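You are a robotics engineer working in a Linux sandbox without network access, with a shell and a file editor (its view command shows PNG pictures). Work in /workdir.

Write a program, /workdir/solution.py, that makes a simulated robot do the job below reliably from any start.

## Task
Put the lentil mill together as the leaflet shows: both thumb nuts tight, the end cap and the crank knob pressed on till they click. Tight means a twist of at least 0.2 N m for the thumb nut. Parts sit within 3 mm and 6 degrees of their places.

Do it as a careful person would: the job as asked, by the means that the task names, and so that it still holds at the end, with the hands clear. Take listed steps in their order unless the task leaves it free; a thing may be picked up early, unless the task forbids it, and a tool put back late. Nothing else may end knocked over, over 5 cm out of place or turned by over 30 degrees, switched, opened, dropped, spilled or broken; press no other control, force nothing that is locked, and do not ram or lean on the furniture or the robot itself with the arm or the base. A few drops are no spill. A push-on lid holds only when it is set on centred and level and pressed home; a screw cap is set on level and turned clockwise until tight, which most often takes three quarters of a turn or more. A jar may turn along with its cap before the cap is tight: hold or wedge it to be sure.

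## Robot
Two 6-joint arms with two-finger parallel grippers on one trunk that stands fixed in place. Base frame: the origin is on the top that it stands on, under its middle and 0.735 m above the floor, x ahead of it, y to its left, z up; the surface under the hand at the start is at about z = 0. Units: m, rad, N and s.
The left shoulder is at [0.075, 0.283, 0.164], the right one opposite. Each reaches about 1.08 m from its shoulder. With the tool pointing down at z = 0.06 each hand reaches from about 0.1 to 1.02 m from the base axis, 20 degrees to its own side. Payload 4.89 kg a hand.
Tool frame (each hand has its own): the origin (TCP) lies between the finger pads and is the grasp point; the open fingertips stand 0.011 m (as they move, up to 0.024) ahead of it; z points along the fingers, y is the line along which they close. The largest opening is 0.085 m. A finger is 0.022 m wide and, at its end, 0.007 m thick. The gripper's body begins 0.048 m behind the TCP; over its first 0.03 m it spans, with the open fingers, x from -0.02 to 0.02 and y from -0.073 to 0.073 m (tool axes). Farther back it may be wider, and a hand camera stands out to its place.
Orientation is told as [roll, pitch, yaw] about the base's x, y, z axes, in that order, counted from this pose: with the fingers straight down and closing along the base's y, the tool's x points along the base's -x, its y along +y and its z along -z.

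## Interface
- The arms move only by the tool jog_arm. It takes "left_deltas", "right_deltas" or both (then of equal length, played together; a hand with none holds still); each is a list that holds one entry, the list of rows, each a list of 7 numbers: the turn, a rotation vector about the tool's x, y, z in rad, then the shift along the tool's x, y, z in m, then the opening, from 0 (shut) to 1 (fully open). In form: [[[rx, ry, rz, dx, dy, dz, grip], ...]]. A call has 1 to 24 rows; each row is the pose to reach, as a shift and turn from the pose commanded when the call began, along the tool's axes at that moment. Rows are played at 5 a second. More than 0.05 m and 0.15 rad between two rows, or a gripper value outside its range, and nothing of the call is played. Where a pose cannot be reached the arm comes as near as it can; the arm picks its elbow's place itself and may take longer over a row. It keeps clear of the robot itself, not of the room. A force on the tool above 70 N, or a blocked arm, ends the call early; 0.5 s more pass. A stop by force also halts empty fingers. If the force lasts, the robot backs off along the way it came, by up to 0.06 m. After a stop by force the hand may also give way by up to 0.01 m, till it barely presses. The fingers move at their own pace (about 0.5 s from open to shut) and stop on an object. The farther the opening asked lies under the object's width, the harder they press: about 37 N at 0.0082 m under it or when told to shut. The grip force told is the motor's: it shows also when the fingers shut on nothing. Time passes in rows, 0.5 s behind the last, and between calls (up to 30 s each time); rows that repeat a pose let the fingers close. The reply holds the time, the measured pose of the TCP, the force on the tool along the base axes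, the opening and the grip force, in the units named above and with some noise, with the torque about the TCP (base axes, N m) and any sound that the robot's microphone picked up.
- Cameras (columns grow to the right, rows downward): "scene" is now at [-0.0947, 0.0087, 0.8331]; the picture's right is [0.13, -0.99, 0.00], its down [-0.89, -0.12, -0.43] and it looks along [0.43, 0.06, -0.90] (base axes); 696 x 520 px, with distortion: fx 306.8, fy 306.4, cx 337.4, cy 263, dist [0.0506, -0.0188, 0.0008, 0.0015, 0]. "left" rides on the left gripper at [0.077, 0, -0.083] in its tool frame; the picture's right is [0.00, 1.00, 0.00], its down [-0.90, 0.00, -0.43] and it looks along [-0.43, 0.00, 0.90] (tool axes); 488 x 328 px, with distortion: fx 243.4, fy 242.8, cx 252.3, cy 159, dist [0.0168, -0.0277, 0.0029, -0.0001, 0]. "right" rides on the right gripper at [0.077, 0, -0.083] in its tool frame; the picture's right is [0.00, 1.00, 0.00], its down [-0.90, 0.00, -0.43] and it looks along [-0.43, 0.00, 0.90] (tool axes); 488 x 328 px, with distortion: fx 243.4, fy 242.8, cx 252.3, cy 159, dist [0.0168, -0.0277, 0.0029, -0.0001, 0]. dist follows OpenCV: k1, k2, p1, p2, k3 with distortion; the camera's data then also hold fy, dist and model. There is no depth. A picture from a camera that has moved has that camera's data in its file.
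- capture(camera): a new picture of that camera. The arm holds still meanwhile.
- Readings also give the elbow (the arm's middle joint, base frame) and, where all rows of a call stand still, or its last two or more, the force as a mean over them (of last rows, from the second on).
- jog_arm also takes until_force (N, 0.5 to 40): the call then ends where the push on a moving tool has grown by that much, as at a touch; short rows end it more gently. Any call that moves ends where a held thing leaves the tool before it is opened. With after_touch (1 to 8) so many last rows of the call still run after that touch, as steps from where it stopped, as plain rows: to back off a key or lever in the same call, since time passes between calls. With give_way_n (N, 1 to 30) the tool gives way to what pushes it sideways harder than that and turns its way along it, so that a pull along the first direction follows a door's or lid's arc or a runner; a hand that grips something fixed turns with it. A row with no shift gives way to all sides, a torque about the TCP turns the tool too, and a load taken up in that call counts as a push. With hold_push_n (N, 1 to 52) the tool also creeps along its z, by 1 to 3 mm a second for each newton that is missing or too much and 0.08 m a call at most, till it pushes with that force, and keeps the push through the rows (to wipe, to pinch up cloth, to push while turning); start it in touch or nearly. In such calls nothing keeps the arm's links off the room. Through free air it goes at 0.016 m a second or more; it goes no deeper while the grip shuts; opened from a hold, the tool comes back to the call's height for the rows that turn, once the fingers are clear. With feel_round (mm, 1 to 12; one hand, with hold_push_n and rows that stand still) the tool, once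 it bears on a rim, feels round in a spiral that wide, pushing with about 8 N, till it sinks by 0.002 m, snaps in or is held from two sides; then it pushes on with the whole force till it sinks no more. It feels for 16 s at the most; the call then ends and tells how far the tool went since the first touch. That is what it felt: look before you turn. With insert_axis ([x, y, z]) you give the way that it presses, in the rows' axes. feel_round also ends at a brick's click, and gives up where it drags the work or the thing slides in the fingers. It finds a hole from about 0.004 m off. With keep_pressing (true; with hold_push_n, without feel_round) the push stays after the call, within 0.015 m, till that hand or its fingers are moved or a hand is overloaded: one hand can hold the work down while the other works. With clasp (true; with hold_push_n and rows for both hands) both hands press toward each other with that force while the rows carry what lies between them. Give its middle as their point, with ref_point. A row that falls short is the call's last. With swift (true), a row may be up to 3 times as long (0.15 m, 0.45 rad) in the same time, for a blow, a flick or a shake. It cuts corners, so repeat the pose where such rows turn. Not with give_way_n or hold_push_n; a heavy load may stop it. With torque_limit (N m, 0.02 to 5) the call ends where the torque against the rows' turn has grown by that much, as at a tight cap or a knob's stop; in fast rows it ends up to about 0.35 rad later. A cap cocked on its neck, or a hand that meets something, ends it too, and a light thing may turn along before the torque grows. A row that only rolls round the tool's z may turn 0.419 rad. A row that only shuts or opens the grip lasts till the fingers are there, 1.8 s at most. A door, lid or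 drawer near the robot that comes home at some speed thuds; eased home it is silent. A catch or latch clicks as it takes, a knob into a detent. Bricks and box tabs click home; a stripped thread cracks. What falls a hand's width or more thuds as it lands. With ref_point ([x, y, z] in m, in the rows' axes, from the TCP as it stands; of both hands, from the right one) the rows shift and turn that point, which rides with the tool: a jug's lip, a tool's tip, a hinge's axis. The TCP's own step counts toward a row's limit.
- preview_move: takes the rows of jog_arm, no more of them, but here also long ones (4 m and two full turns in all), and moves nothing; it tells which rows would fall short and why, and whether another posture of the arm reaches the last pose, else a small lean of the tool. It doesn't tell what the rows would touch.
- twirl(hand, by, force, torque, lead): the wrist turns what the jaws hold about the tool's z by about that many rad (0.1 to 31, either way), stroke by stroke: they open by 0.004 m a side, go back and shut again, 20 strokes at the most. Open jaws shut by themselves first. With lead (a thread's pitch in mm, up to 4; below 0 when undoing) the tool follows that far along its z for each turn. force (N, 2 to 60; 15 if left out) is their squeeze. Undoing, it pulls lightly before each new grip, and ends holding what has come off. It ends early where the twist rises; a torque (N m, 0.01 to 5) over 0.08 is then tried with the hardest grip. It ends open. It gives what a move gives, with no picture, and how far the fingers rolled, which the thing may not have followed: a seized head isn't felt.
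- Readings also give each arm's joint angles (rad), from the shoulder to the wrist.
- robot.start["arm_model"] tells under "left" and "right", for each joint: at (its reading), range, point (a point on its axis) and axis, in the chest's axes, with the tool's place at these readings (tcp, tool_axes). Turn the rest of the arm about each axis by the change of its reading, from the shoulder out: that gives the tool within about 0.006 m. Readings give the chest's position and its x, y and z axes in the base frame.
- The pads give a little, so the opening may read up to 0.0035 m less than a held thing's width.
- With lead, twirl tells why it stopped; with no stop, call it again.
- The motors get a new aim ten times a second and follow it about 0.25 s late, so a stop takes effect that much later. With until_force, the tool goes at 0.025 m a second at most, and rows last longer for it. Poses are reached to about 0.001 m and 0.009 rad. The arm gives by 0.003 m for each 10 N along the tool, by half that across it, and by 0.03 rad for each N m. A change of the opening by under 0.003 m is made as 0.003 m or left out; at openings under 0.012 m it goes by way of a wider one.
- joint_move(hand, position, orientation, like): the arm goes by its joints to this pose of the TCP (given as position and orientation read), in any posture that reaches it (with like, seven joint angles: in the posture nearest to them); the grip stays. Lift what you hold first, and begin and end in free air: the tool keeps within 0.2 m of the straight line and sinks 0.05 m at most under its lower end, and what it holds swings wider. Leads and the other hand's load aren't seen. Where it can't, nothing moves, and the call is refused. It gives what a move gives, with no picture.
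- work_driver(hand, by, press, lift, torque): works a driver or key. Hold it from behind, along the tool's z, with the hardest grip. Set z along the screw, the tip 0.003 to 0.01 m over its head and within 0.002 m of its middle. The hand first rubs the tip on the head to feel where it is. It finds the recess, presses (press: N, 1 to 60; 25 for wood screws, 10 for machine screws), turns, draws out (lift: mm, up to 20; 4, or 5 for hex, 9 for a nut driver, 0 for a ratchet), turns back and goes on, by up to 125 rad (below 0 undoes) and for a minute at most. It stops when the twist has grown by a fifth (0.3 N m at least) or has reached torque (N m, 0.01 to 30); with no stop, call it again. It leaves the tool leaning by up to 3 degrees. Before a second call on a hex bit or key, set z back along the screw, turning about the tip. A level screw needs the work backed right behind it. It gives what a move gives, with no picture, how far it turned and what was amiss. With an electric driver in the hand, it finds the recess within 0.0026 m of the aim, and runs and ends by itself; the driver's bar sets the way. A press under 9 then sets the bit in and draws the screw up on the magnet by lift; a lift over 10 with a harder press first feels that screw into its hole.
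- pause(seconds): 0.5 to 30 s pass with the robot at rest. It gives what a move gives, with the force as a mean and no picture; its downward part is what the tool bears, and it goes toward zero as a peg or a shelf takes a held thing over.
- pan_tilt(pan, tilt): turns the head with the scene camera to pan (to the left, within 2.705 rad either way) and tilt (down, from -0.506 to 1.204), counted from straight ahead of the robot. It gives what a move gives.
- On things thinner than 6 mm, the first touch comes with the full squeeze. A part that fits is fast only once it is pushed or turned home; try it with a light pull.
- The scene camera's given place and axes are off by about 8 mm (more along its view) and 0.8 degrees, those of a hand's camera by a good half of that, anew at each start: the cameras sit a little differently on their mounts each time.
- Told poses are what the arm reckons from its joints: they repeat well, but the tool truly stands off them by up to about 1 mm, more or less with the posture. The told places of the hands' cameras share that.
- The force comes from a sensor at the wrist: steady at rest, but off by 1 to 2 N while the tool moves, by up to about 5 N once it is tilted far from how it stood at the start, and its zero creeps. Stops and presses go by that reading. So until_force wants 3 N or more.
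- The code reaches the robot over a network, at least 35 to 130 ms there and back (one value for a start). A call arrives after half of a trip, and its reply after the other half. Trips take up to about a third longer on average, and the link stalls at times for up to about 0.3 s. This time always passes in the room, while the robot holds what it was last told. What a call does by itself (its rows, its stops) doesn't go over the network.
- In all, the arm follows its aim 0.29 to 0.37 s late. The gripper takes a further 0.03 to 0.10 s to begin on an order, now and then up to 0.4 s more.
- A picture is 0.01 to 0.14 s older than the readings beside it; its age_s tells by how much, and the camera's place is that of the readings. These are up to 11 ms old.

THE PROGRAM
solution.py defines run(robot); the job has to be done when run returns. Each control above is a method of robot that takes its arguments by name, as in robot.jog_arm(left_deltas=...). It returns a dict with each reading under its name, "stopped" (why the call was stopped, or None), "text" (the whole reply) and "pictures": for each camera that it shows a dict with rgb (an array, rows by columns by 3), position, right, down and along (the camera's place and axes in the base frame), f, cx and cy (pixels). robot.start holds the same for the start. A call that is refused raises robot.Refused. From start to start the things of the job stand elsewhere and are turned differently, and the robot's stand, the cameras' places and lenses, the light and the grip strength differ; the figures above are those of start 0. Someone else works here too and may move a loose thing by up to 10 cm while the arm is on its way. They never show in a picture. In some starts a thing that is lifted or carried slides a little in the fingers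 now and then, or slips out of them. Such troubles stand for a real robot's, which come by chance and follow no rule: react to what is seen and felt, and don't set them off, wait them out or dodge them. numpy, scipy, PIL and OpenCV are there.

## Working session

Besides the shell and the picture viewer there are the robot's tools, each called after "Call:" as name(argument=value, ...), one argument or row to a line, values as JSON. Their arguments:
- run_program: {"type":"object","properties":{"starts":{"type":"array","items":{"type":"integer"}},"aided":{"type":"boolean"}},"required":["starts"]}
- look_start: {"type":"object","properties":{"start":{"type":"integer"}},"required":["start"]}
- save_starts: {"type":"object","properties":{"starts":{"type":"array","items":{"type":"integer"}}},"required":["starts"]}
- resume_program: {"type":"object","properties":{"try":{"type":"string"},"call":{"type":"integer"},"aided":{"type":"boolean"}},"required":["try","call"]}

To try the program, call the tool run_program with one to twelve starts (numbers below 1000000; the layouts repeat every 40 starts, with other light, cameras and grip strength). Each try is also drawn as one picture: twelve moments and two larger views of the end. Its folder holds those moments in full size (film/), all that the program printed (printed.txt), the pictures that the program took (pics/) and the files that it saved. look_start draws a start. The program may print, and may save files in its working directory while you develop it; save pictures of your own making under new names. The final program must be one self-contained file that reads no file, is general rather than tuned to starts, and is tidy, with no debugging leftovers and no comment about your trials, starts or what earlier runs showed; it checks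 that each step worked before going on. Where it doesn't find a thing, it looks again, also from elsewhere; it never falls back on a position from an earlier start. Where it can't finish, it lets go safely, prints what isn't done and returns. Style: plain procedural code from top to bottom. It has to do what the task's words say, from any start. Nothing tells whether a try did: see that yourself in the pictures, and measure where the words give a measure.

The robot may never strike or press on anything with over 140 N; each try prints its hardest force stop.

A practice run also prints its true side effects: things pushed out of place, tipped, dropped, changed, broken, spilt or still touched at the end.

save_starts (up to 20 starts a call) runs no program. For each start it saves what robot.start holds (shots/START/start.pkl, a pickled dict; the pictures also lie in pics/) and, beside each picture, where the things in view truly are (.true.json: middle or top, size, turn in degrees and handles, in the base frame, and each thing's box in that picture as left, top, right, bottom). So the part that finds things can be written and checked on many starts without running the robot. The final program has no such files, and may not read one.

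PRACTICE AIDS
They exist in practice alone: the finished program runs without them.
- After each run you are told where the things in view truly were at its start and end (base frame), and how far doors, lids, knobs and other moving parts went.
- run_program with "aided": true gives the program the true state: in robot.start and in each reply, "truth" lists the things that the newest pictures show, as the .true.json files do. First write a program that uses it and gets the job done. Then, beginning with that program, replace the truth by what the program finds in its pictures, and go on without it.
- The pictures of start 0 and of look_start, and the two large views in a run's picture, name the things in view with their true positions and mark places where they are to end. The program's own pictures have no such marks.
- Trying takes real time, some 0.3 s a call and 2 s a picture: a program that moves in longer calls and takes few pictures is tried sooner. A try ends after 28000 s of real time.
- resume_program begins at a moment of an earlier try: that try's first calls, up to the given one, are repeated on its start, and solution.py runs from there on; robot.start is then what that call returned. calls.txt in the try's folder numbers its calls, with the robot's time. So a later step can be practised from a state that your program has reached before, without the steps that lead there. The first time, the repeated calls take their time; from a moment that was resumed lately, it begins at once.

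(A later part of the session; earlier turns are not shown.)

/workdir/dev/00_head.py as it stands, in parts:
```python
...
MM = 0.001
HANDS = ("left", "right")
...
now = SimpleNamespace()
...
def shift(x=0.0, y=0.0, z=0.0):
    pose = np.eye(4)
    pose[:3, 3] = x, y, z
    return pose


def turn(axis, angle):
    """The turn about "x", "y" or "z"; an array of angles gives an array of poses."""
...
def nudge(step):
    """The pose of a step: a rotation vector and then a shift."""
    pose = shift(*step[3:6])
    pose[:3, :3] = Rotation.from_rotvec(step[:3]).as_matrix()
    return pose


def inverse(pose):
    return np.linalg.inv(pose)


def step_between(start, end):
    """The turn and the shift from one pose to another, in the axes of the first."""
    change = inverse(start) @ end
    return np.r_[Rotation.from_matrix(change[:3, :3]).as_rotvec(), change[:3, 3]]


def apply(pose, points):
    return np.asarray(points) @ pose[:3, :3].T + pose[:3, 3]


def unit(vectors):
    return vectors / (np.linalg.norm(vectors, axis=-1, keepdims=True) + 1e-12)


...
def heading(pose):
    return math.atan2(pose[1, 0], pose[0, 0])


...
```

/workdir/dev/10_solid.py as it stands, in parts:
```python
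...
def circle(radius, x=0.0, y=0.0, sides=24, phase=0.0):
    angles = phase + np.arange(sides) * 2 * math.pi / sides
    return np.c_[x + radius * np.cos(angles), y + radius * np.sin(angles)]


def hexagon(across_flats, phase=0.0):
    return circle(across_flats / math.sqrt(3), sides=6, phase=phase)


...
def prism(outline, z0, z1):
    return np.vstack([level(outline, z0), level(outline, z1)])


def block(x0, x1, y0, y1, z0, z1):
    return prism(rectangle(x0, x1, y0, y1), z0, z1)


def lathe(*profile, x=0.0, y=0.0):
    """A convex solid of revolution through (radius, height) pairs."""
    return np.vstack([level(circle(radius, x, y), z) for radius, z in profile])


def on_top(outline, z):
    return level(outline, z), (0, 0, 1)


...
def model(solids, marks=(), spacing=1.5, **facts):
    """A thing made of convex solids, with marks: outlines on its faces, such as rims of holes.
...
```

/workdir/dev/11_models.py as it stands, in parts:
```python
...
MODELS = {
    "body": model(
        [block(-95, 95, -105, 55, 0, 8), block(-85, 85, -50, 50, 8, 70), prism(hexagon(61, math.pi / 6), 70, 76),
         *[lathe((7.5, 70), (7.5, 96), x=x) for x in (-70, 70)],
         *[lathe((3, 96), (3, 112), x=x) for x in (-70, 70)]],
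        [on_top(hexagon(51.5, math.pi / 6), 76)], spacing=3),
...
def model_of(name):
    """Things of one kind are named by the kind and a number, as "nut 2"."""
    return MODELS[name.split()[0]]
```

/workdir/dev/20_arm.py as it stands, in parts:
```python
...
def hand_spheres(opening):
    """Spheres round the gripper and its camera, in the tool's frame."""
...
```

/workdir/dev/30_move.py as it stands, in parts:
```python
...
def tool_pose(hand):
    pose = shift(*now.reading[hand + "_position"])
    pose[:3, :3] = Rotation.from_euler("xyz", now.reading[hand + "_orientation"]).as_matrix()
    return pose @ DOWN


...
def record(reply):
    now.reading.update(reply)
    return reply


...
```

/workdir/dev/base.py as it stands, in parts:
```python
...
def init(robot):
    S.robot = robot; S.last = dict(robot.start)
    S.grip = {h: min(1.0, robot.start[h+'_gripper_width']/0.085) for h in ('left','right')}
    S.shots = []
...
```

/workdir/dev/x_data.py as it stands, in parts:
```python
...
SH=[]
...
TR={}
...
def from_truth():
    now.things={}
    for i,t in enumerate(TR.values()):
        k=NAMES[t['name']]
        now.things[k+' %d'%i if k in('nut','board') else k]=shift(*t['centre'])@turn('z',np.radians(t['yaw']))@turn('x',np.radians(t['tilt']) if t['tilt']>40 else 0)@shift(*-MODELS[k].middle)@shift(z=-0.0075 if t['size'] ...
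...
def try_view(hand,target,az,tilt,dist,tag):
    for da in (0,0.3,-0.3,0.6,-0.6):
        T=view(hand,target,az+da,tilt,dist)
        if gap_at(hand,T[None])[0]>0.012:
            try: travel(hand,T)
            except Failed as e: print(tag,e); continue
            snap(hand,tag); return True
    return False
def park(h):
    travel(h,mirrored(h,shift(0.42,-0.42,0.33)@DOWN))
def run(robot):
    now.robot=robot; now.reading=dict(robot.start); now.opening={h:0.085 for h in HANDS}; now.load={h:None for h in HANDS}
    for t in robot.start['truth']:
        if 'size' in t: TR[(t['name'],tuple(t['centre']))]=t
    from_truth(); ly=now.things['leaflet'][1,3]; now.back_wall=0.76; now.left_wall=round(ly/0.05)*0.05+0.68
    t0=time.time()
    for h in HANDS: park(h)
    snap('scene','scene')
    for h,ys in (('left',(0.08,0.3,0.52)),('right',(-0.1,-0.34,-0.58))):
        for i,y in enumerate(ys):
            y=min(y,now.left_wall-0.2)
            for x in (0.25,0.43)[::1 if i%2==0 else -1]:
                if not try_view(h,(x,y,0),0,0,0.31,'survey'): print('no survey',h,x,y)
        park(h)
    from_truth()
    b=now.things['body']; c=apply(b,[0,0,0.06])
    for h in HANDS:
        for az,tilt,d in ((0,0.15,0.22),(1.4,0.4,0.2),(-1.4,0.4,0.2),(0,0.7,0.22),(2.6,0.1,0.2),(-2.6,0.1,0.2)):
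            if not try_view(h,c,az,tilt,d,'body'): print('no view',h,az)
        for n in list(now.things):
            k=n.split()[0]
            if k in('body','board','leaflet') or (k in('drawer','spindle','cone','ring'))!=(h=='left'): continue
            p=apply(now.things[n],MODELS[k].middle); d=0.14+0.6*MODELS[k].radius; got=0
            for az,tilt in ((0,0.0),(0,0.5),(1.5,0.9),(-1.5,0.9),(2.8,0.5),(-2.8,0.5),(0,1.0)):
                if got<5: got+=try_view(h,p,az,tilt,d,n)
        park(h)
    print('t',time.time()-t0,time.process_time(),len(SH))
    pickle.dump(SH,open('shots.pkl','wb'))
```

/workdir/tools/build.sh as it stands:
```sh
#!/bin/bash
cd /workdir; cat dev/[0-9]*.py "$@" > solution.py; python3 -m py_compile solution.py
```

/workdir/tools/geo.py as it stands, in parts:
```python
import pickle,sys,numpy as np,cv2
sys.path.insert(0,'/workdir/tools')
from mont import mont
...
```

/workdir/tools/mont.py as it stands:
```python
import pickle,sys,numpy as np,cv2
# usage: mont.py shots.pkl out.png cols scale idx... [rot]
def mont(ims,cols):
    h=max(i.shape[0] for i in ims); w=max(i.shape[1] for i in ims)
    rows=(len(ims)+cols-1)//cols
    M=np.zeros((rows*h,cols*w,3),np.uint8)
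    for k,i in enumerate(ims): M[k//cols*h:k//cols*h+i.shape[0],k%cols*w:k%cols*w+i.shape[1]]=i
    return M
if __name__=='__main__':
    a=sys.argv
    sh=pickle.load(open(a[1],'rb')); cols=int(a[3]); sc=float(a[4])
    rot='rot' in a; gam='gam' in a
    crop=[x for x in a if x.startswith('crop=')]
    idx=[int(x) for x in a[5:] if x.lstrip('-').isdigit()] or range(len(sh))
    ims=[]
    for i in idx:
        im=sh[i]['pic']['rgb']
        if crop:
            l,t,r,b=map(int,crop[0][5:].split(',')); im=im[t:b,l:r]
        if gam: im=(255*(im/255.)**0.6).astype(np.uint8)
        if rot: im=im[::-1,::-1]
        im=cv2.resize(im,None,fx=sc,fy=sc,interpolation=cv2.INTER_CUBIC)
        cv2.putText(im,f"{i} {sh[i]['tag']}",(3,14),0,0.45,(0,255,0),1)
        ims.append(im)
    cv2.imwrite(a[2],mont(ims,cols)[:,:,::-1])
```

View /workdir/pics/a.png

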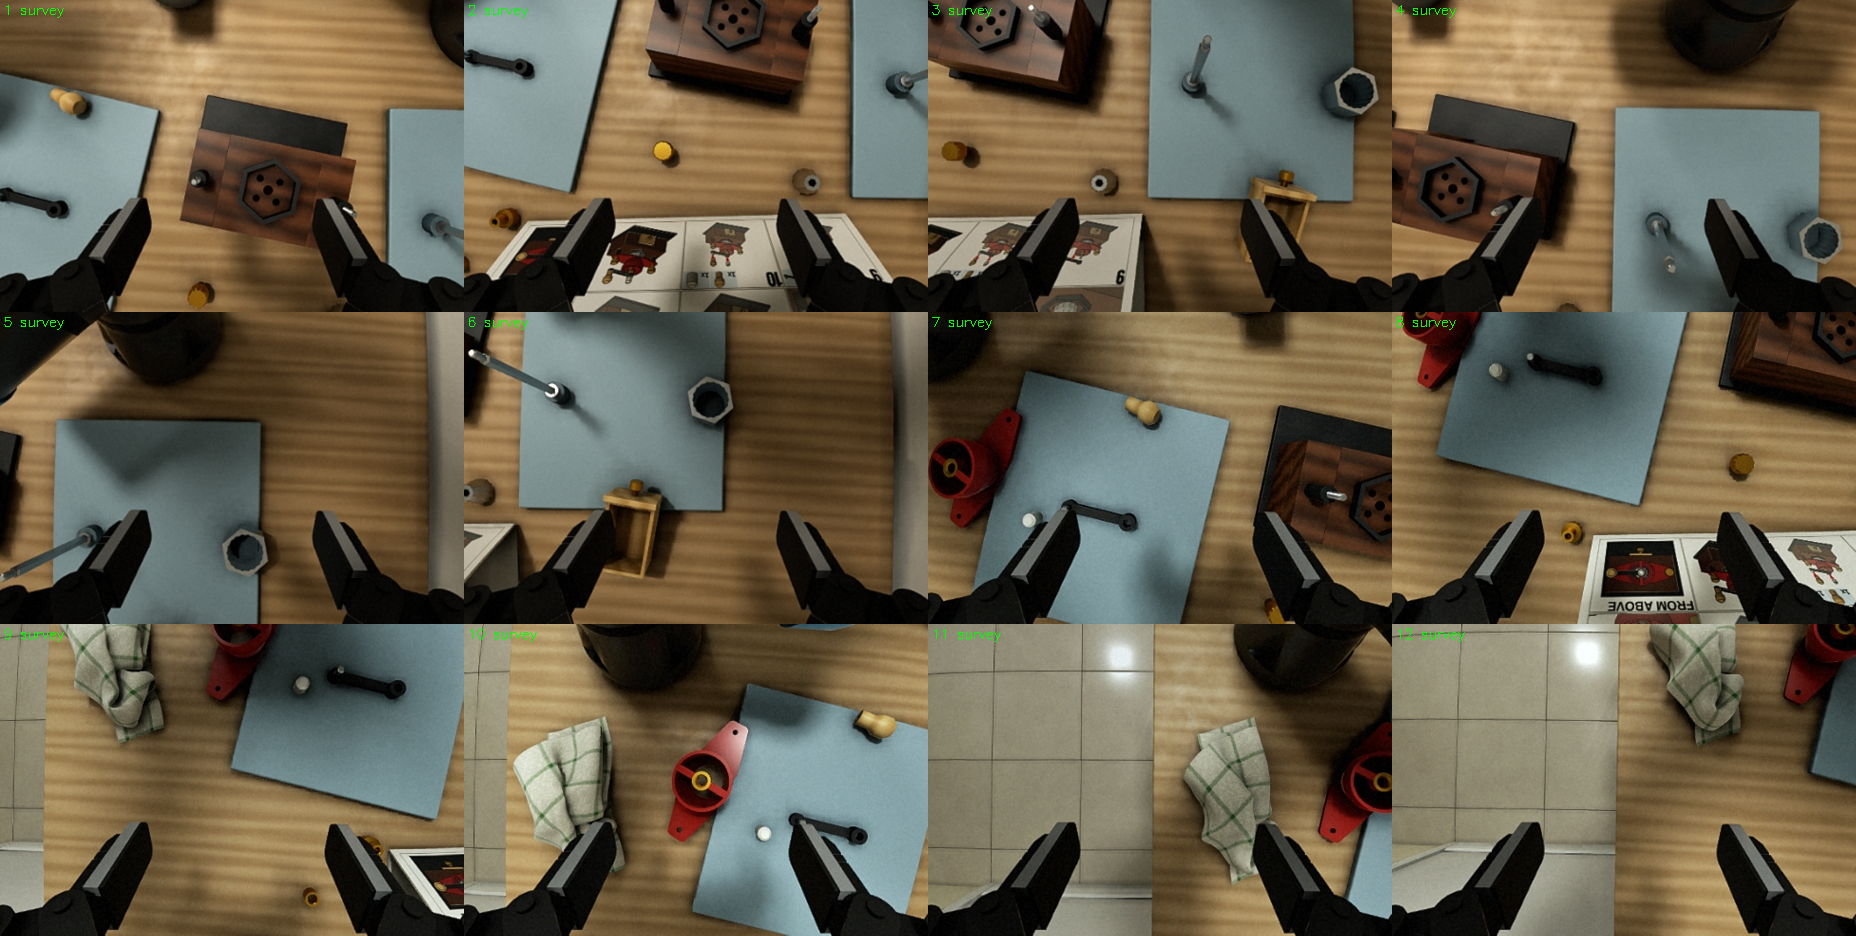

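```bash
cd /workdir; python3 - <<'E'
s=open('dev/x_data.py').read()
head=s[:s.index("    t0=time.time()")]
open('dev/x_lib.py','w').write(head[:head.index('def run(')])
open('dev/x_survey.py','w').write(head+'''    t0=time.time(); tm={'jog':0,'cap':0}
    def timed(k,f):
        def g(*a,**kw):
            t=time.time(); r=f(*a,**kw); tm[k]+=time.time()-t; return r
        return g
    global jog,snap
    jog=timed('jog',jog); snap=timed('cap',snap)
    o=round(ly/0.05)*0.05
    now.opening={h:0.0 for h in HANDS}
    for h,ys in (('right',(-0.38,-0.13)),('left',(0.38,0.13))):
        for x,y in ((0.44,ys[0]),(0.44,ys[1]),(0.25,ys[1]),(0.25,ys[0])):
            if not try_view(h,(x,y+o,0),0,0,0.32,'survey'): print('no survey',h,x,y)
        if h=='right': park(h)
    print('t %.0f %.0f'%(t0%10000,time.time()-t0),{k:round(v) for k,v in tm.items()})
    pickle.dump((SH),open('shots.pkl','wb'))
''')
E
tools/build.sh dev/x_survey.py
```

```text
(no output)
```

Call:
run_program(
  starts=[14,16,22,24,25,28,34,39],
  aided=true,
)

```text
start 14: the program ran to its end; ended at 25 s after 17 calls; force stops 0; side effects: none; picture: runs/010_start14/film.png
truly, at the start (base frame, m): mill body middle [0.33, 0.189, 0.056], turned -99.0 degrees; flour drawer middle [0.444, 0.55, 0.031], turned -24.0 degrees; mill spindle middle [0.301, 0.456, 0.071], turned -101.0 degrees; grinding ring middle [0.392, 0.374, 0.021], turned -21.0 degrees; mill hopper middle [0.379, -0.049, 0.032], turned 85.0 degrees; spacer sleeve middle [0.138, -0.064, 0.009], turned 86.0 degrees; mill crank middle [0.308, -0.131, 0.021], turned -92.0 degrees; thumb nut middle [0.175, 0.094, 0.013], turned 35.0 degrees; thumb nut middle [0.21, 0.022, 0.013], turned 73.0 degrees; spindle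 end cap middle [0.312, 0.047, 0.01], turned 10.0 degrees; wooden crank knob middle [0.19, -0.236, 0.024], turned 142.0 degrees; lentil mill leaflet middle [0.609, 0.172, 0.133], turned -87.0 degrees; mill parts board middle [0.303, -0.133, 0.005], turned -92.0 degrees; mill parts board middle [0.315, 0.534, 0.013], turned -101.0 degrees
truly, at the end (base frame, m): mill body middle [0.33, 0.189, 0.056], turned -99.0 degrees; flour drawer middle [0.444, 0.55, 0.031], turned -24.0 degrees; mill spindle middle [0.301, 0.456, 0.071], turned -101.0 degrees; grinding cone middle [0.2, 0.612, 0.022], turned -96.0 degrees; grinding ring middle [0.392, 0.374, 0.021], turned -21.0 degrees; mill hopper middle [0.379, -0.049, 0.032], turned 85.0 degrees; spacer sleeve middle [0.138, -0.064, 0.009], turned 86.0 degrees; mill crank middle [0.308, -0.131, 0.021], turned -92.0 degrees; thumb nut middle [0.175, 0.094, 0.013], turned 35.0 degrees; thumb nut middle [0.21, 0.022, 0.013], turned 73.0 degrees; spindle end cap middle [0.312, 0.047, 0.01], turned 10.0 degrees; wooden crank knob middle [0.19, -0.236, 0.024], turned 142.0 degrees; mill parts board middle [0.315, 0.534, 0.013], turned -101.0 degrees; napkin middle [0.281, -0.394, 0.022], its own corners [[0.389, -0.396, 0.006], [0.291, -0.358, 0.001], [0.171, -0.368, 0.001], [0.26, -0.452, 0.001]], 16% lying open; mill parts board middle [0.303, -0.133, 0.005], turned -92.0 degrees
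t 8360 59 {'jog': 48, 'cap': 11}

start 16: the program ran to its end; ended at 24 s after 17 calls; force stops 0; side effects: none; picture: runs/010_start16/film.png
truly, at the start (base frame, m): mill body middle [0.301, 0.16, 0.056], turned -70.0 degrees; flour drawer middle [0.396, 0.655, 0.031], turned 97.0 degrees; grinding cone middle [0.457, 0.171, 0.012], turned 26.0 degrees; grinding ring middle [0.179, 0.565, 0.023], turned -23.0 degrees; mill hopper middle [0.423, -0.192, 0.032], turned 89.0 degrees; spacer sleeve middle [0.331, -0.3, 0.006], turned 98.0 degrees; mill crank middle [0.326, -0.112, 0.021], turned -88.0 degrees; thumb nut middle [0.191, -0.224, 0.023], turned 121.0 degrees; thumb nut middle [0.185, -0.05, 0.023], turned 106.0 degrees; spindle end cap middle [0.444, 0.055, 0.01], turned -150.0 degrees; wooden crank knob middle [0.1, -0.187, 0.012], turned 103.0 degrees; lentil mill leaflet middle [0.607, 0.219, 0.133], turned -92.0 degrees; mill parts board middle [0.321, -0.115, 0.005], turned -88.0 degrees
truly, at the end (base frame, m): mill body middle [0.301, 0.16, 0.056], turned -70.0 degrees; flour drawer middle [0.396, 0.655, 0.031], turned 97.0 degrees; mill spindle middle [0.311, 0.454, 0.071], turned -89.0 degrees; grinding cone middle [0.457, 0.171, 0.012], turned 26.0 degrees; grinding ring middle [0.179, 0.565, 0.023], turned -23.0 degrees; mill hopper middle [0.423, -0.192, 0.032], turned 89.0 degrees; spacer sleeve middle [0.331, -0.3, 0.006], turned 98.0 degrees; mill crank middle [0.326, -0.112, 0.021], turned -88.0 degrees; thumb nut middle [0.191, -0.224, 0.023], turned 121.0 degrees; thumb nut middle [0.185, -0.05, 0.023], turned 106.0 degrees; spindle end cap middle [0.444, 0.055, 0.01], turned -150.0 degrees;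 wooden crank knob middle [0.1, -0.187, 0.012], turned 103.0 degrees; mill parts board middle [0.309, 0.534, 0.013], turned -89.0 degrees; napkin middle [0.281, -0.394, 0.022], its own corners [[0.389, -0.396, 0.006], [0.291, -0.358, 0.001], [0.171, -0.368, 0.001], [0.26, -0.452, 0.001]], 16% lying open
t 8361 55 {'jog': 45, 'cap': 10}

start 22: the program ran to its end; ended at 24 s after 17 calls; force stops 0; side effects: none; picture: runs/010_start22/film.png
truly, at the start (base frame, m): mill body middle [0.31, -0.11, 0.056], turned -90.0 degrees; flour drawer middle [0.331, 0.383, 0.028], turned 10.0 degrees; mill spindle middle [0.31, 0.145, 0.071], turned -88.0 degrees; grinding cone middle [0.173, 0.033, 0.012], turned -52.0 degrees; grinding ring middle [0.429, 0.129, 0.023], turned 160.0 degrees; mill hopper middle [0.457, -0.218, 0.028], turned 95.0 degrees; spacer sleeve middle [0.196, -0.166, 0.006], turned 58.0 degrees; mill crank middle [0.345, -0.417, 0.021], turned -90.0 degrees; thumb nut middle [0.449, -0.374, 0.023], turned 22.0 degrees; thumb nut middle [0.2, -0.209, 0.013], turned 99.0 degrees; spindle end cap middle [0.222, -0.289, 0.02], turned 170.0 degrees; lentil mill leaflet middle [0.615, -0.086, 0.133], turned -90.0 degrees; mill parts board middle [0.34, -0.42, 0.005], turned -90.0 degrees; napkin middle [0.282, -0.694, 0.022], its own corners [[0.389, -0.696, 0.006], [0.292, -0.658, 0.001], [0.171, -0.668, 0.001], [0.261, -0.752, 0.001]], 16% lying open
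truly, at the end (base frame, m): mill body middle [0.31, -0.11, 0.056], turned -90.0 degrees; flour drawer middle [0.331, 0.383, 0.028], turned 10.0 degrees; mill spindle middle [0.31, 0.145, 0.071], turned -88.0 degrees; grinding cone middle [0.173, 0.033, 0.012], turned -52.0 degrees; grinding ring middle [0.429, 0.129, 0.023], turned 160.0 degrees; mill hopper middle [0.457, -0.218, 0.028], turned 95.0 degrees; spacer sleeve middle [0.196, -0.166, 0.006], turned 58.0 degrees; mill crank middle [0.345, -0.417, 0.021], turned -90.0 degrees; thumb nut middle [0.449, -0.374, 0.023], turned 22.0 degrees; thumb nut middle [0.2, -0.209, 0.013], turned 99.0 degrees; spindle end cap middle [0.222, -0.289, 0.02], turned 170.0 degrees; wooden crank knob middle [0.256, -0.422, 0.024], turned 116.0 degrees; mill parts board middle [0.308, 0.225, 0.013], turned -88.0 degrees; mill parts board middle [0.34, -0.42, 0.005], turned -90.0 degrees; napkin middle [0.282, -0.694, 0.022], its own corners [[0.389, -0.696, 0.006], [0.292, -0.658, 0.001], [0.171, -0.668, 0.001], [0.261, -0.752, 0.001]], 16% lying open
t 8361 60 {'jog': 49, 'cap': 10}

start 24: the program ran to its end; ended at 25 s after 17 calls; force stops 0; side effects: none; picture: runs/010_start24/film.png
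truly, at the start (base frame, m): mill body middle [0.277, 0.062, 0.056], turned -97.0 degrees; flour drawer middle [0.377, 0.538, 0.031], turned 177.0 degrees; mill spindle middle [0.317, 0.351, 0.071], turned -98.0 degrees; grinding cone middle [0.337, 0.223, 0.012], turned 93.0 degrees; grinding ring middle [0.239, 0.377, 0.023], turned -31.0 degrees; mill hopper middle [0.429, -0.275, 0.032], turned -115.0 degrees; spacer sleeve middle [0.374, -0.124, 0.016], turned -65.0 degrees; mill crank middle [0.328, -0.25, 0.021], turned -92.0 degrees; thumb nut middle [0.122, -0.236, 0.013], turned -81.0 degrees; thumb nut middle [0.452, 0.108, 0.013], turned 121.0 degrees; spindle end cap middle [0.325, -0.121, 0.02], turned -109.0 degrees; wooden crank knob middle [0.471, -0.1, 0.012], turned -17.0 degrees; lentil mill leaflet middle [0.631, 0.065, 0.133], turned -90.0 degrees; mill parts board middle [0.328, 0.43, 0.013], turned -98.0 degrees; mill parts board middle [0.323, -0.253, 0.005], turned -92.0 degrees
truly, at the end (base frame, m): mill body middle [0.277, 0.062, 0.056], turned -97.0 degrees; flour drawer middle [0.377, 0.538, 0.031], turned 177.0 degrees; mill spindle middle [0.317, 0.351, 0.071], turned -98.0 degrees; grinding cone middle [0.337, 0.223, 0.012], turned 93.0 degrees; grinding ring middle [0.239, 0.377, 0.023], turned -31.0 degrees; mill hopper middle [0.429, -0.275, 0.032], turned -115.0 degrees; spacer sleeve middle [0.374, -0.124, 0.016], turned -65.0 degrees; mill crank middle [0.328, -0.25, 0.021], turned -92.0 degrees; thumb nut middle [0.122, -0.236, 0.013], turned -81.0 degrees; thumb nut middle [0.452, 0.108, 0.013], turned 121.0 degrees; spindle end cap middle [0.325, -0.121, 0.02], turned -109.0 degrees; wooden crank knob middle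 [0.471, -0.1, 0.012], turned -17.0 degrees; mill parts board middle [0.328, 0.43, 0.013], turned -98.0 degrees; napkin middle [0.281, -0.494, 0.022], its own corners [[0.389, -0.496, 0.006], [0.291, -0.458, 0.001], [0.171, -0.468, 0.001], [0.26, -0.552, 0.001]], 16% lying open; mill parts board middle [0.323, -0.253, 0.005], turned -92.0 degrees
t 8396 56 {'jog': 46, 'cap': 10}

start 25: the program ran to its end; ended at 24 s after 17 calls; force stops 0; side effects: none; picture: runs/010_start25/film.png
truly, at the start (base frame, m): mill body middle [0.307, 0.172, 0.056], turned -104.0 degrees; flour drawer middle [0.246, 0.578, 0.031], turned -102.0 degrees; mill spindle middle [0.322, 0.433, 0.071], turned -97.0 degrees; grinding cone middle [0.31, 0.319, 0.012], turned 173.0 degrees; grinding ring middle [0.497, 0.477, 0.019], turned 79.0 degrees; mill hopper middle [0.196, -0.202, 0.032], turned -16.0 degrees; spacer sleeve middle [0.446, 0.13, 0.006], turned -72.0 degrees; mill crank middle [0.33, -0.157, 0.021], turned -93.0 degrees; thumb nut middle [0.256, 0.024, 0.013], turned 31.0 degrees; thumb nut middle [0.317, -0.305, 0.013], turned 102.0 degrees; spindle end cap middle [0.312, -0.248, 0.02], turned 154.0 degrees; wooden crank knob middle [0.215, -0.081, 0.024], turned -147.0 degrees; lentil mill leaflet middle [0.626, 0.2, 0.133], turned -90.0 degrees; mill parts board middle [0.325, -0.16, 0.005], turned -93.0 degrees; mill parts board middle [0.331, 0.513, 0.013], turned -97.0 degrees
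truly, at the end (base frame, m): mill body middle [0.307, 0.172, 0.056], turned -104.0 degrees; flour drawer middle [0.246, 0.578, 0.031], turned -102.0 degrees; mill spindle middle [0.322, 0.433, 0.071], turned -97.0 degrees; grinding cone middle [0.31, 0.319, 0.012], turned 173.0 degrees; grinding ring middle [0.497, 0.477, 0.019], turned 79.0 degrees; mill hopper middle [0.196, -0.202, 0.032], turned -16.0 degrees; spacer sleeve middle [0.446, 0.13, 0.006], turned -72.0 degrees; mill crank middle [0.33, -0.157, 0.021], turned -93.0 degrees; thumb nut middle [0.256, 0.024, 0.013], turned 31.0 degrees; thumb nut middle [0.317, -0.305, 0.013], turned 102.0 degrees; spindle end cap middle [0.312, -0.248, 0.02], turned 154.0 degrees; wooden crank knob middle [0.215, -0.081, 0.024], turned -147.0 degrees; mill parts board middle [0.331, 0.513, 0.013], turned -97.0 degrees; napkin middle [0.281, -0.394, 0.022], its own corners [[0.389, -0.396, 0.006], [0.291, -0.358, 0.001], [0.171, -0.368, 0.001], [0.26, -0.452, 0.001]], 16% lying open; mill parts board middle [0.325, -0.16, 0.005], turned -93.0 degrees
t 8359 59 {'jog': 49, 'cap': 10}

start 28: the program ran to its end; ended at 23 s after 17 calls; force stops 0; side effects: none; picture: runs/010_start28/film.png
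truly, at the start (base frame, m): mill body middle [0.269, -0.083, 0.056], turned -128.0 degrees; flour drawer middle [0.269, 0.353, 0.03], turned -113.0 degrees; mill spindle middle [0.343, 0.135, 0.071], turned -84.0 degrees; grinding cone middle [0.452, 0.254, 0.022], turned -22.0 degrees; grinding ring middle [0.213, 0.162, 0.023], turned 33.0 degrees; mill hopper middle [0.468, -0.425, 0.032], turned -161.0 degrees; spacer sleeve middle [0.477, -0.296, 0.016], turned 33.0 degrees; mill crank middle [0.327, -0.399, 0.021], turned -95.0 degrees; thumb nut middle [0.403, -0.26, 0.013], turned 37.0 degrees; wooden crank knob middle [0.19, -0.613, 0.014], turned 112.0 degrees; lentil mill leaflet middle [0.625, -0.091, 0.133], turned -89.0 degrees; mill parts board middle [0.335, 0.215, 0.013], turned -84.0 degrees
truly, at the end (base frame, m): mill body middle [0.269, -0.083, 0.056], turned -128.0 degrees; flour drawer middle [0.269, 0.353, 0.03], turned -113.0 degrees; mill spindle middle [0.343, 0.135, 0.071], turned -84.0 degrees; grinding cone middle [0.452, 0.254, 0.022], turned -22.0 degrees; grinding ring middle [0.213, 0.162, 0.023], turned 33.0 degrees; mill hopper middle [0.468, -0.425, 0.032], turned -161.0 degrees; spacer sleeve middle [0.477, -0.296, 0.016], turned 33.0 degrees; mill crank middle [0.327, -0.399, 0.021], turned -95.0 degrees; thumb nut middle [0.254, -0.367, 0.023], turned 23.0 degrees; thumb nut middle [0.403, -0.26, 0.013], turned 37.0 degrees; mill parts board middle [0.335, 0.215, 0.013], turned -84.0 degrees; mill parts board middle [0.322, -0.402, 0.005], turned -95.0 degrees; napkin middle [0.281, -0.694, 0.022], its own corners [[0.389, -0.696, 0.006], [0.291, -0.658, 0.001], [0.171, -0.668, 0.001], [0.26, -0.752, 0.001]], 16%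 lying open
t 8396 48 {'jog': 38, 'cap': 10}

start 34: the program ran to its end; ended at 26 s after 17 calls; force stops 0; side effects: none; picture: runs/010_start34/film.png
truly, at the start (base frame, m): mill body middle [0.319, -0.108, 0.056], turned -81.0 degrees; flour drawer middle [0.284, 0.11, 0.031], turned 3.0 degrees; mill spindle middle [0.343, 0.113, 0.071], turned -85.0 degrees; grinding cone middle [0.176, 0.121, 0.017], turned -97.0 degrees; grinding ring middle [0.177, -0.005, 0.013], turned 170.0 degrees; mill hopper middle [0.393, -0.36, 0.032], turned -109.0 degrees; spacer sleeve middle [0.465, -0.107, 0.006], turned -169.0 degrees; mill crank middle [0.306, -0.447, 0.021], turned -96.0 degrees; thumb nut middle [0.173, -0.327, 0.023], turned 21.0 degrees; thumb nut middle [0.283, -0.537, 0.023], turned -25.0 degrees; spindle end cap middle [0.168, -0.533, 0.02], turned 45.0 degrees; wooden crank knob middle [0.281, -0.25, 0.013], turned -61.0 degrees; lentil mill leaflet middle [0.611, -0.087, 0.133], turned -90.0 degrees; napkin middle [0.282, -0.694, 0.022], its own corners [[0.389, -0.696, 0.006], [0.292, -0.658, 0.001], [0.171, -0.668, 0.001], [0.261, -0.752, 0.001]], 16% lying open
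truly, at the end (base frame, m): mill body middle [0.319, -0.108, 0.056], turned -81.0 degrees; flour drawer middle [0.284, 0.11, 0.031], turned 3.0 degrees; mill spindle middle [0.343, 0.113, 0.071], turned -85.0 degrees; grinding cone middle [0.176, 0.121, 0.017], turned -97.0 degrees; grinding ring middle [0.177, -0.005, 0.013], turned 170.0 degrees; mill hopper middle [0.393, -0.36, 0.032], turned -109.0 degrees; spacer sleeve middle [0.465, -0.107, 0.006], turned -169.0 degrees; mill crank middle [0.306, -0.447, 0.021], turned -96.0 degrees; thumb nut middle [0.283, -0.537, 0.023], turned -25.0 degrees; wooden crank knob middle [0.281, -0.25, 0.013], turned -61.0 degrees; mill parts board middle [0.336, 0.193, 0.013], turned -85.0 degrees; mill parts board middle [0.301, -0.449, 0.005], turned -96.0 degrees; napkin middle [0.282, -0.694, 0.022], its own corners [[0.389, -0.696, 0.006], [0.292, -0.658, 0.001], [0.171, -0.668, 0.001], [0.261, -0.752, 0.001]], 16% lying open
t 8394 56 {'jog': 45, 'cap': 11}

start 39: the program ran to its end; ended at 27 s after 17 calls; force stops 0; side effects: none; picture: runs/010_start39/film.png
truly, at the start (base frame, m): mill body middle [0.288, -0.18, 0.056], turned -55.0 degrees; flour drawer middle [0.267, 0.211, 0.031], turned -69.0 degrees; mill spindle middle [0.341, 0.088, 0.071], turned -83.0 degrees; grinding cone middle [0.385, 0.229, 0.022], turned 126.0 degrees; grinding ring middle [0.228, 0.082, 0.023], turned 168.0 degrees; mill hopper middle [0.438, -0.513, 0.032], turned -94.0 degrees; mill crank middle [0.332, -0.477, 0.021], turned -96.0 degrees; thumb nut middle [0.365, -0.354, 0.023], turned 71.0 degrees; thumb nut middle [0.17, -0.362, 0.013], turned 58.0 degrees; spindle end cap middle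 [0.368, -0.569, 0.02], turned 115.0 degrees; wooden crank knob middle [0.249, -0.524, 0.023], turned 77.0 degrees; lentil mill leaflet middle [0.624, -0.165, 0.133], turned -92.0 degrees; napkin middle [0.282, -0.744, 0.022], its own corners [[0.389, -0.746, 0.006], [0.292, -0.708, 0.001], [0.171, -0.718, 0.001], [0.261, -0.802, 0.001]], 16% lying open; mill parts board middle [0.331, 0.168, 0.013], turned -83.0 degrees
truly, at the end (base frame, m): mill body middle [0.288, -0.18, 0.056], turned -55.0 degrees; flour drawer middle [0.267, 0.211, 0.031], turned -69.0 degrees; mill spindle middle [0.341, 0.088, 0.071], turned -83.0 degrees; grinding cone middle [0.385, 0.229, 0.022], turned 126.0 degrees; grinding ring middle [0.228, 0.082, 0.023], turned 168.0 degrees; mill hopper middle [0.438, -0.513, 0.032], turned -94.0 degrees; spacer sleeve middle [0.264, -0.428, 0.016], turned -8.0 degrees; mill crank middle [0.332, -0.477, 0.021], turned -96.0 degrees; thumb nut middle [0.365, -0.354, 0.023], turned 71.0 degrees; spindle end cap middle [0.368, -0.569, 0.02], turned 115.0 degrees; mill parts board middle [0.331, 0.168, 0.013], turned -83.0 degrees; mill parts board middle [0.327, -0.479, 0.005], turned -96.0 degrees; lentil mill leaflet middle [0.624, -0.165, 0.133], turned -92.0 degrees
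t 8397 57 {'jog': 47, 'cap': 10}
```

```bash
cd /workdir
cat > dev/40_see.py <<'E'
# ---------------------------------------------------------------------------------------------
# Seeing: matching the models' edges to pictures
# ---------------------------------------------------------------------------------------------

# A hand camera in its tool's frame: x along the picture's rows, y down its columns, z ahead.
CAMERA = shift(0.0766, 0, -0.0835) @ turn("y", -0.4445) @ turn("z", math.pi / 2)


def make_view(camera, picture):
    told = np.eye(4)
    told[:3] = np.array([picture[key] for key in ("right", "down", "along", "position")]).T
    colour = picture["rgb"].astype(np.float32)
    smooth = cv2.GaussianBlur(colour, (0, 0), 0.7)
    view = SimpleNamespace(
        camera=camera, told=told, colour=colour, lens=picture["dist"], size=np.array(colour.shape[1::-1]),
        focal=np.array([picture["f"], picture["fy"]]), centre=np.array([picture["cx"], picture["cy"]]),
        slopes=[cv2.Sobel(smooth, cv2.CV_32F, *order, scale=1 / 8) for order in ((1, 0), (0, 1))],
        light=cv2.GaussianBlur(colour.mean(axis=2), (0, 0), 2) + 25, fingers=np.zeros((0, 4)), edge_maps=None)
    if camera in HANDS:
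        spheres = hand_spheres(max(0.0, now.reading[camera + "_gripper_width"]))
        view.fingers = spheres[(spheres[:, 2] > -0.07) & (spheres[:, 3] > 0)]
        view.tool = told @ inverse(CAMERA)
    return view


def take_view(camera):
    return make_view(camera, record(now.robot.capture(camera=camera))["pictures"][camera])


def camera_pose(view):
    return view.told @ now.mount[view.camera]


def to_pixels(view, points):
    """Where points, given in the camera's frame, show in the picture."""
    k1, k2, p1, p2 = view.lens[:4]
    x, y = np.moveaxis(points[..., :2] / np.maximum(points[..., 2:], 1e-3), -1, 0)
    square = np.minimum(x * x + y * y, 2.4)
    grow = 1 + k1 * square + k2 * square ** 2
    return np.stack([x * grow + 2 * p1 * x * y + p2 * (square + 2 * x * x),
                     y * grow + p1 * (square + 2 * y * y) + 2 * p2 * x * y], axis=-1) * view.focal + view.centre


def sample(image, pixels, method=cv2.INTER_LINEAR):
    pixels = pixels.astype(np.float32)
    return cv2.remap(image, pixels[..., 0], pixels[..., 1], method, borderMode=cv2.BORDER_REPLICATE)


def behind_solids(shape, points, eye):
    """Which points the shape hides from the eye; all are given in the shape's frame."""
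    depth = points @ shape.planes[:, :3].T + shape.planes[:, 3] + 0.3 * MM
    slope = (eye - points) @ shape.planes[:, :3].T + 1e-12
    crossing = -depth / slope
    enter = np.maximum.reduceat(np.where(slope < 0, crossing, 0), shape.plane_starts, axis=1)
    leave = np.minimum.reduceat(np.where(slope > 0, crossing, 1), shape.plane_starts, axis=1)
    return (np.maximum(enter, 0) < np.minimum(leave, 1)).any(axis=1)


def in_sight(view, points):
    """Which points, given in the camera's frame, are in the picture and not behind the fingers."""
    pixels = to_pixels(view, points)
    seen = np.all((pixels > 3) & (pixels < view.size - 4), axis=1) & (points[:, 2] > 0.02)
    if len(view.fingers):
        centres = apply(inverse(CAMERA @ now.mount[view.camera]), view.fingers[:, :3])
        distance = np.linalg.norm(points, axis=1, keepdims=True)
        towards = (points / distance) @ centres.T
        along = np.minimum(towards, distance)
        miss = (centres ** 2).sum(axis=1) - 2 * along * towards + along ** 2
        seen &= (miss > (view.fingers[:, 3] + 0.9 * MM) ** 2).all(axis=1)
    return seen


def behind_things(points, eye, skip):
    """Which points, given in the base frame, other known things hide from the eye."""
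    hidden = np.zeros(len(points), bool)
    middle = points.mean(axis=0)
    spread = np.linalg.norm(points - middle, axis=1).max()
    for name, pose in now.things.items():
        shape = model_of(name)
        offset = apply(pose, shape.middle) - middle
        ray = unit(eye - middle)
        if name not in skip and np.linalg.norm(offset - max(0, offset @ ray) * ray) < shape.radius + spread:
            local = inverse(pose)
            hidden |= behind_solids(shape, apply(local, points), apply(local, eye))
    return hidden


def outline(view, shape, pose, skip=None):
    """The numbers of a shape's edge points that show when it has this pose in the camera's frame.

    Other things hide points too, but for those named in skip; with None they are left out of it.
    """
    eye = inverse(pose)[:3, 3]
    faces = [((eye - shape.points) * normals).sum(axis=1) > 0 for normals in (shape.first, shape.second)]
    shown = np.flatnonzero(np.where(shape.sharp, faces[0] | faces[1], faces[0] ^ faces[1]))
    shown = shown[in_sight(view, apply(pose, shape.points[shown]))]
    shown = shown[~behind_solids(shape, shape.points[shown], eye)]
    if skip is not None and len(shown):
        camera = camera_pose(view)
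        shown = shown[~behind_things(apply(camera @ pose, shape.points[shown]), camera[:3, 3], skip)]
    return shown


def drawn(view, shape, pose, shown):
    """The pixels of edge points, the edges' normals there, and their lengths in pixels."""
    points = shape.points[shown]
    pixels = to_pixels(view, apply(pose, points))
    run = to_pixels(view, apply(pose, points + shape.tangents[shown] * shape.lengths[shown, None])) - pixels
    return pixels, unit(run[:, ::-1] * [1, -1]), np.linalg.norm(run, axis=1)


def edge_strength(view, pixels, normals):
    """How clear an edge with these normals is at the pixels, from 0 to 1, and its plain slope."""
    across, down = (sample(slope, pixels, cv2.INTER_CUBIC) for slope in view.slopes)
    nx, ny = normals[:, None, None, 0], normals[:, None, None, 1]
    slope = np.linalg.norm(across * nx + down * ny, axis=2)
    sideways = np.linalg.norm(across * ny - down * nx, axis=2)
    contrast = np.maximum(0, slope - sideways) / sample(view.light, pixels)
    return contrast ** 2 / (contrast ** 2 + 0.06 ** 2), slope


def find_edges(view, pixels, normals, reach):
    """For each pixel, the best edge within reach along its normal, and how clear that is."""
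    offsets = np.arange(-reach - 0.5, reach + 0.6, 0.5)
    clear, slope = edge_strength(view, pixels[:, None] + offsets[:, None] * normals[:, None], normals)
    before, here, after = slope[:, :-2], slope[:, 1:-1], slope[:, 2:]
    merit = ((here >= before) & (here > after)) * clear[:, 1:-1] * np.sqrt(here)
    best = (merit * np.exp(-1.5 * (offsets[1:-1] / reach) ** 2)).argmax(axis=1)
    pick = np.arange(len(pixels)), best
    fine = 0.25 * (after - before)[pick] / np.maximum(1e-3, (2 * here - before - after)[pick])
    found = pixels + (offsets[1:-1][best] + np.clip(fine, -0.25, 0.25))[:, None] * normals
    return found, clear[:, 1:-1][pick] * (merit[pick] > 0)


def fit_edges(sightings, spread, reaches, skip=None):
    """Finds the values that bring the models' edges onto the pictures' edges.

    sightings(values) lists (view, shape, pose in that camera's frame); the values are expected
    within spread of zero. Returns them, the share of the outline that was found, and how
    uncertain each value still is.
    """
    spread = np.asarray(spread, float)
    values, share, doubt = np.zeros(len(spread)), 0.0, spread
    for reach in reaches:
        matches = []
        for view, shape, pose in sightings(values):
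            shown = outline(view, shape, pose, skip)
            if len(shown) < 8:
                matches.append(None)
                continue
            pixels, normals, lengths = drawn(view, shape, pose, shown)
            matches.append((shown, normals, np.minimum(lengths, 6), *find_edges(view, pixels, normals, reach)))
        if not any(matches):
            return values, 0.0, spread
        lengths, clear = (np.concatenate([match[k] for match in matches if match]) for k in (2, 4))

        def misses(values):
            return np.concatenate([
                ((to_pixels(view, apply(pose, shape.points[match[0]])) - match[3]) * match[1]).sum(axis=1)
                for (view, shape, pose), match in zip(sightings(values), matches) if match])

        miss = misses(values)
        jacobian = np.array([misses(values + 0.001 * step) - miss for step in np.diag(spread)]).T / 0.001
        change = np.zeros(len(spread))
        for scale in np.geomspace(reach, max(0.35, reach / 5), 5):
            weight = 0.5 * lengths * clear / (1 + ((miss + jacobian @ change) / scale) ** 2) ** 2
            normal = (jacobian.T * weight) @ jacobian + np.eye(len(spread))
            change = -np.linalg.solve(normal, (jacobian.T * weight) @ miss + values / spread)
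        values = values + change * spread
        share = (lengths * clear * np.exp(-(miss + jacobian @ change) ** 2 / 1.0)).sum() / lengths.sum()
        doubt = np.sqrt(np.diag(np.linalg.inv(normal))) * spread
    return values, share, doubt


def moved(shape, pose, step):
    """The pose after a step in the base's axes that turns about the shape's middle."""
    middle = apply(pose, shape.middle)
    return shift(*middle) @ nudge(step) @ shift(*-middle) @ pose


def refine(name, pose, views, spread, reaches=(4, 3, 2, 1.5)):
    """The pose of a thing that suits the views best, and the share of its outline that shows."""
    shape = model_of(name)
    cameras = [inverse(camera_pose(view)) for view in views]

    def sightings(step):
        trial = moved(shape, pose, step)
        return [(view, shape, camera @ trial) for view, camera in zip(views, cameras)]

    step, share, _ = fit_edges(sightings, spread, reaches, skip=[name])
    return moved(shape, pose, step), share


E
cat > tools/off.py <<'E'
import glob,pickle,sys,time
for f in sorted(glob.glob('/workdir/dev/[0-9]*.py')): exec(compile(open(f).read(),f,'exec'))
exec(open('/workdir/dev/x_lib.py').read())
sys.path.insert(0,'/workdir/tools')
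from mont import mont
np.set_printoptions(precision=2,suppress=True,linewidth=170)
def load(run):
    sh=pickle.load(open(f'/workdir/runs/{run}/shots.pkl','rb')); TR.clear()
    now.mount={c:np.eye(4) for c in('left','right','scene')}; now.things={}; now.load={h:None for h in HANDS}
    vs=[]
    for s in sh:
        now.reading=s['reading']; v=make_view(s['cam'],s['pic']); v.tag=s['tag']; v.reading=s['reading']; vs.append(v)
        for t in s.get('truth') or []:
            if 'size' in t: TR[(t['name'],tuple(t['centre']))]=t
    return vs
def overlay(view,shape,pose,size=300,pad=1.25,both=False,text='',gam=0.6):
    C=inverse(camera_pose(view))@pose
    sh=outline(view,shape,C); px=to_pixels(view,apply(C,shape.points[sh])); al=to_pixels(view,apply(C,shape.corners))
    c=(al.min(0)+al.max(0))/2; r=np.ptp(al,axis=0).max()/2*pad+3; k=size/(2*r)
    M=np.array([[k,0,size/2-k*c[0]],[0,k,size/2-k*c[1]]])
    im=cv2.warpAffine(view.colour,M,(size,size),flags=cv2.INTER_CUBIC)
    im=(255*(np.clip(im,0,255)/255.)**gam).astype('u1')
    for p in px@M[:,:2].T+M[:,2]: cv2.circle(im,(int(p[0]*4),int(p[1]*4)),3,(0,255,0),-1,cv2.LINE_AA,2)
    im=im[::-1,::-1].copy(); cv2.putText(im,text,(2,12),0,0.42,(255,0,255),1)
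    return im
def show(ims,cols,f='a'): cv2.imwrite(f'/workdir/pics/{f}.png',mont(ims,cols)[:,:,::-1])
E
cat > tools/dims.py <<'E'
exec(open('/workdir/tools/off.py').read())
def fit_dims(make,P,free,items,rounds=(3,2,1.5,1.5,1.2),sig=2.0):
    """items: list of dict(pose, views, spread[, mount free]). alternates linearised joint solve of dims and poses"""
    for reach in rounds:
        shape=make(**P); rowsJ=[];rowsr=[];W=[]
        pert={k:make(**{**P,k:P[k]+0.02}) for k in free}
        nx=len(free)+6*len(items)+sum(12 for it in items if it.get('cal'))
        col=len(free); prior=[sig]*len(free)
        for it in items:
            now.mount=it['mount']; it['col']=col; prior+=list(it['spread']); col+=6
            if it.get('cal'): prior+=[0.01]*3+[0.005]*3+[0.01]*3+[0.005]*3; col+=12
            for v in it['views']:
                Ci=inverse(camera_pose(v)); C=Ci@it['pose']; sh=outline(v,shape,C)
                if len(sh)<8: continue
                px,n,L=drawn(v,shape,C,sh); f,cl=find_edges(v,px,n,reach)
                g=lambda C_,pts=shape.points[sh]: ((to_pixels(v,apply(C_,pts))-f)*n).sum(1)
                r=g(C); J=np.zeros((len(r),nx))
                for j,k in enumerate(free):
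                    if not hasattr(pert[k],'near'):
                        from scipy.spatial import cKDTree
                        m=pert[k]; _,ii=cKDTree(np.c_[m.points*1000,np.abs(m.tangents)*3]).query(np.c_[shape.points*1000,np.abs(shape.tangents)*3])
                        d=m.points[ii]-shape.points; t=m.tangents[ii]; d-=t*(d*t).sum(1,keepdims=True); d[np.linalg.norm(d,axis=1)>1e-4]=0; m.near=shape.points+d
                    J[:,j]=(g(C,pert[k].near[sh])-r)/0.02
                for j in range(6):
                    e=np.eye(6)[j]*1e-5
                    J[:,it['col']+j]=(g(Ci@moved(shape,it['pose'],e))-r)/1e-5
                    if it.get('cal'): J[:,it['col']+6+6*HANDS.index(v.camera)+j]=(g(inverse(nudge(e))@C)-r)/1e-5
                rowsJ.append(J);rowsr.append(r);W.append(cl*np.minimum(L,6))
        J=np.vstack(rowsJ)*prior; r=np.concatenate(rowsr); W=np.concatenate(W); x=np.zeros(nx)
        for sc in np.geomspace(reach,max(.4,reach/4),6):
            w=0.5*W/(1+((r+J@x)/sc)**2)**2; N=(J.T*w)@J+np.eye(nx); x=-np.linalg.solve(N,(J.T*w)@r)
        rr=r+J@x; x=x*prior; sd=np.sqrt(np.diag(np.linalg.inv(N)))*prior
        for j,k in enumerate(free): P[k]+=x[j]
        for it in items:
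            c=it['col']; it['pose']=moved(shape,it['pose'],x[c:c+6])
            if it.get('cal'):
                for i,h in enumerate(HANDS): it['mount'][h]=it['mount'][h]@nudge(x[c+6+6*i:c+12+6*i])
    print(' '.join(f'{k}={P[k]:.2f}'+(f'(±{sd[j]:.1f})' if sd[j]>0.15 else '') for j,k in enumerate(free)),'| medres %.2f'%np.median(np.abs(rr[W>1])))
    return make(**P)
E
cat > tools/fitbody.py <<'E'
exec(open('/workdir/tools/dims.py').read())
def body(px=95,py0=105,py1=55,pz=8,bx=85,by0=50,by1=50,bz=70,ho=61,hi=51.5,hz=76,sx=70,pr=7.5,ph=96,sr=3,sz=112,slx=28.5,slz=46,h0=4.5,h1=3.5,hd=10.6):
    return model([block(-px,px,-py0,py1,0,pz), block(-bx,bx,-by0,by1,pz,bz), prism(hexagon(ho,math.pi/6),bz,hz),
         *[lathe((pr,bz),(pr,ph),x=x) for x in (-sx,sx)], *[lathe((sr,ph),(sr,sz),x=x) for x in (-sx,sx)]],
        [on_top(hexagon(hi,math.pi/6),hz),(np.array([(-slx,-by0,pz),(-slx,-by0,slz),(slx,-by0,slz),(slx,-by0,pz)]),(0,-1,0))],spacing=3)
import inspect
P={k:float(p.default) for k,p in inspect.signature(body).parameters.items()}
items=[]
for run in('009_start2','009_start20'):
    vs=load(run); from_truth(); T=now.things['body']; now.things={}
    V=[v for v in vs if v.tag in('body',)]
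    sh=MODELS['body']
    def sight(x): return [(v,sh,inverse(v.told@nudge(x[6+6*HANDS.index(v.camera):][:6]))@moved(sh,T,x[:6])) for v in V]
    x,share,d=fit_edges(sight,[.002,.002,.03,.002,.002,.001]+([.008]*3+[.004]*3)*2,(10,8,8,6,5,4,3,2))
    print(share,x*1000)
    m={h:nudge(x[6+6*i:][:6]) for i,h in enumerate(HANDS)}
    items.append(dict(pose=moved(sh,T,x[:6]),views=V,spread=[1e-5,1e-5,.03,.002,.002,1e-5],mount=m,cal=True,T=T,run=run))
    items[-1]['pose']=shift(*items[-1]['pose'][:2,3])@turn('z',heading(items[-1]['pose']))
sh=fit_dims(body,P,[k for k in P if k not in('h0','h1','hd')],items,rounds=(3,3,2,2,1.5,1.5))
ims=[]
for it in items:
    now.mount=it['mount']; print((it['pose'][:3,3]-it['T'][:3,3])*1000,[step_between(np.eye(4),it['mount'][h])*1000 for h in HANDS])
    MODELS['body']=sh
    for v in it['views']:
        p,s=refine('body',it['pose'],[v],[1e-5,1e-5,.01,.002,.002,.002],(2,1.5)); print(v.camera[0],((p[:3,3]-it['pose'][:3,3])*1000).round(1),round(s,2),end='; ')
    print()
    ims+=[overlay(v,sh,it['pose'],460,1.0) for v in it['views'][1:8:2]]
show(ims,4)
pickle.dump({it['run']:(it['mount'],it['pose']) for it in items},open('/workdir/tools/mounts.pkl','wb'))
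E
python3 tools/fitbody.py
```

```text
0.5042682254055585 [-13.37 -38.44  -8.64  -4.21   1.22  -0.78   3.13   0.49  -0.13   4.16  -1.93  -3.85   4.48  -8.38  -7.66   1.77  -0.43   4.44]
0.44960934125491586 [  1.63 -37.27  -1.95  -4.29   0.1   -0.06  14.94   2.98  11.83  -2.19   4.62  -8.9   12.48   5.33 -11.08  -1.21  -3.2   -9.29]
px=96.57(±0.3) py0=101.70(±0.3) py1=61.55(±0.2) pz=5.39(±0.2) bx=85.91(±0.3) by0=50.73(±0.2) by1=50.68(±0.2) bz=68.67 ho=60.55(±0.2) hi=51.32(±0.2) hz=77.04 sx=71.90(±0.2) pr=7.94 ph=94.69(±0.2) sr=3.01 sz=111.63(±0.3) slx=29.00(±0.2) slz=52.73(±0.2) | medres 0.26
[-4.67  1.23 -0.  ] [array([ 4.14,  1.05, -2.23,  4.15, -1.87, -5.18]), array([ 3.97, -5.16, -9.32,  1.06, -0.64,  3.62])]
l [-0.  -0.2 -0.2] 0.82; l [-0.1 -0.1 -0.1] 0.77; l [-0.  -0.1  0.1] 0.72; l [ 0.  -0.2 -0.2] 0.71; l [-0.1 -0.5  0.2] 0.8; l [-0.1 -0.3  0.1] 0.77; r [-0.   0.2 -0. ] 0.83; r [ 0.3  0.2 -0.1] 0.79; r [0.1 0.3 0.3] 0.72; r [ 0.1  0.4 -0.1] 0.65; r [0.1 0.2 0.3] 0.71; r [0.1 0.4 0.4] 0.64; 
[-4.71  0.04  0.01] [array([ 4.16,  2.99, 10.46, -2.12,  2.07, -9.22]), array([ -0.69,  -2.52, -14.06,   0.39,  -6.41,  -9.72])]
l [-0.  -0.2 -0.2] 0.78; l [-0.1 -0.2  0. ] 0.77; l [ 0.  -0.2  0.2] 0.72; l [ 0.1 -0.  -0.2] 0.71; l [ 0.2 -0.4  0.1] 0.75; l [-0.2 -0.3  0.2] 0.72; r [-0.1  0.2 -0.1] 0.72; r [0.1 0.3 0.1] 0.69; r [0.  1.  0.6] 0.6; r [ 0.1  0.4 -0. ] 0.58; r [0.  0.4 0.3] 0.7; r [0.1 0.6 0.1] 0.65; 
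```

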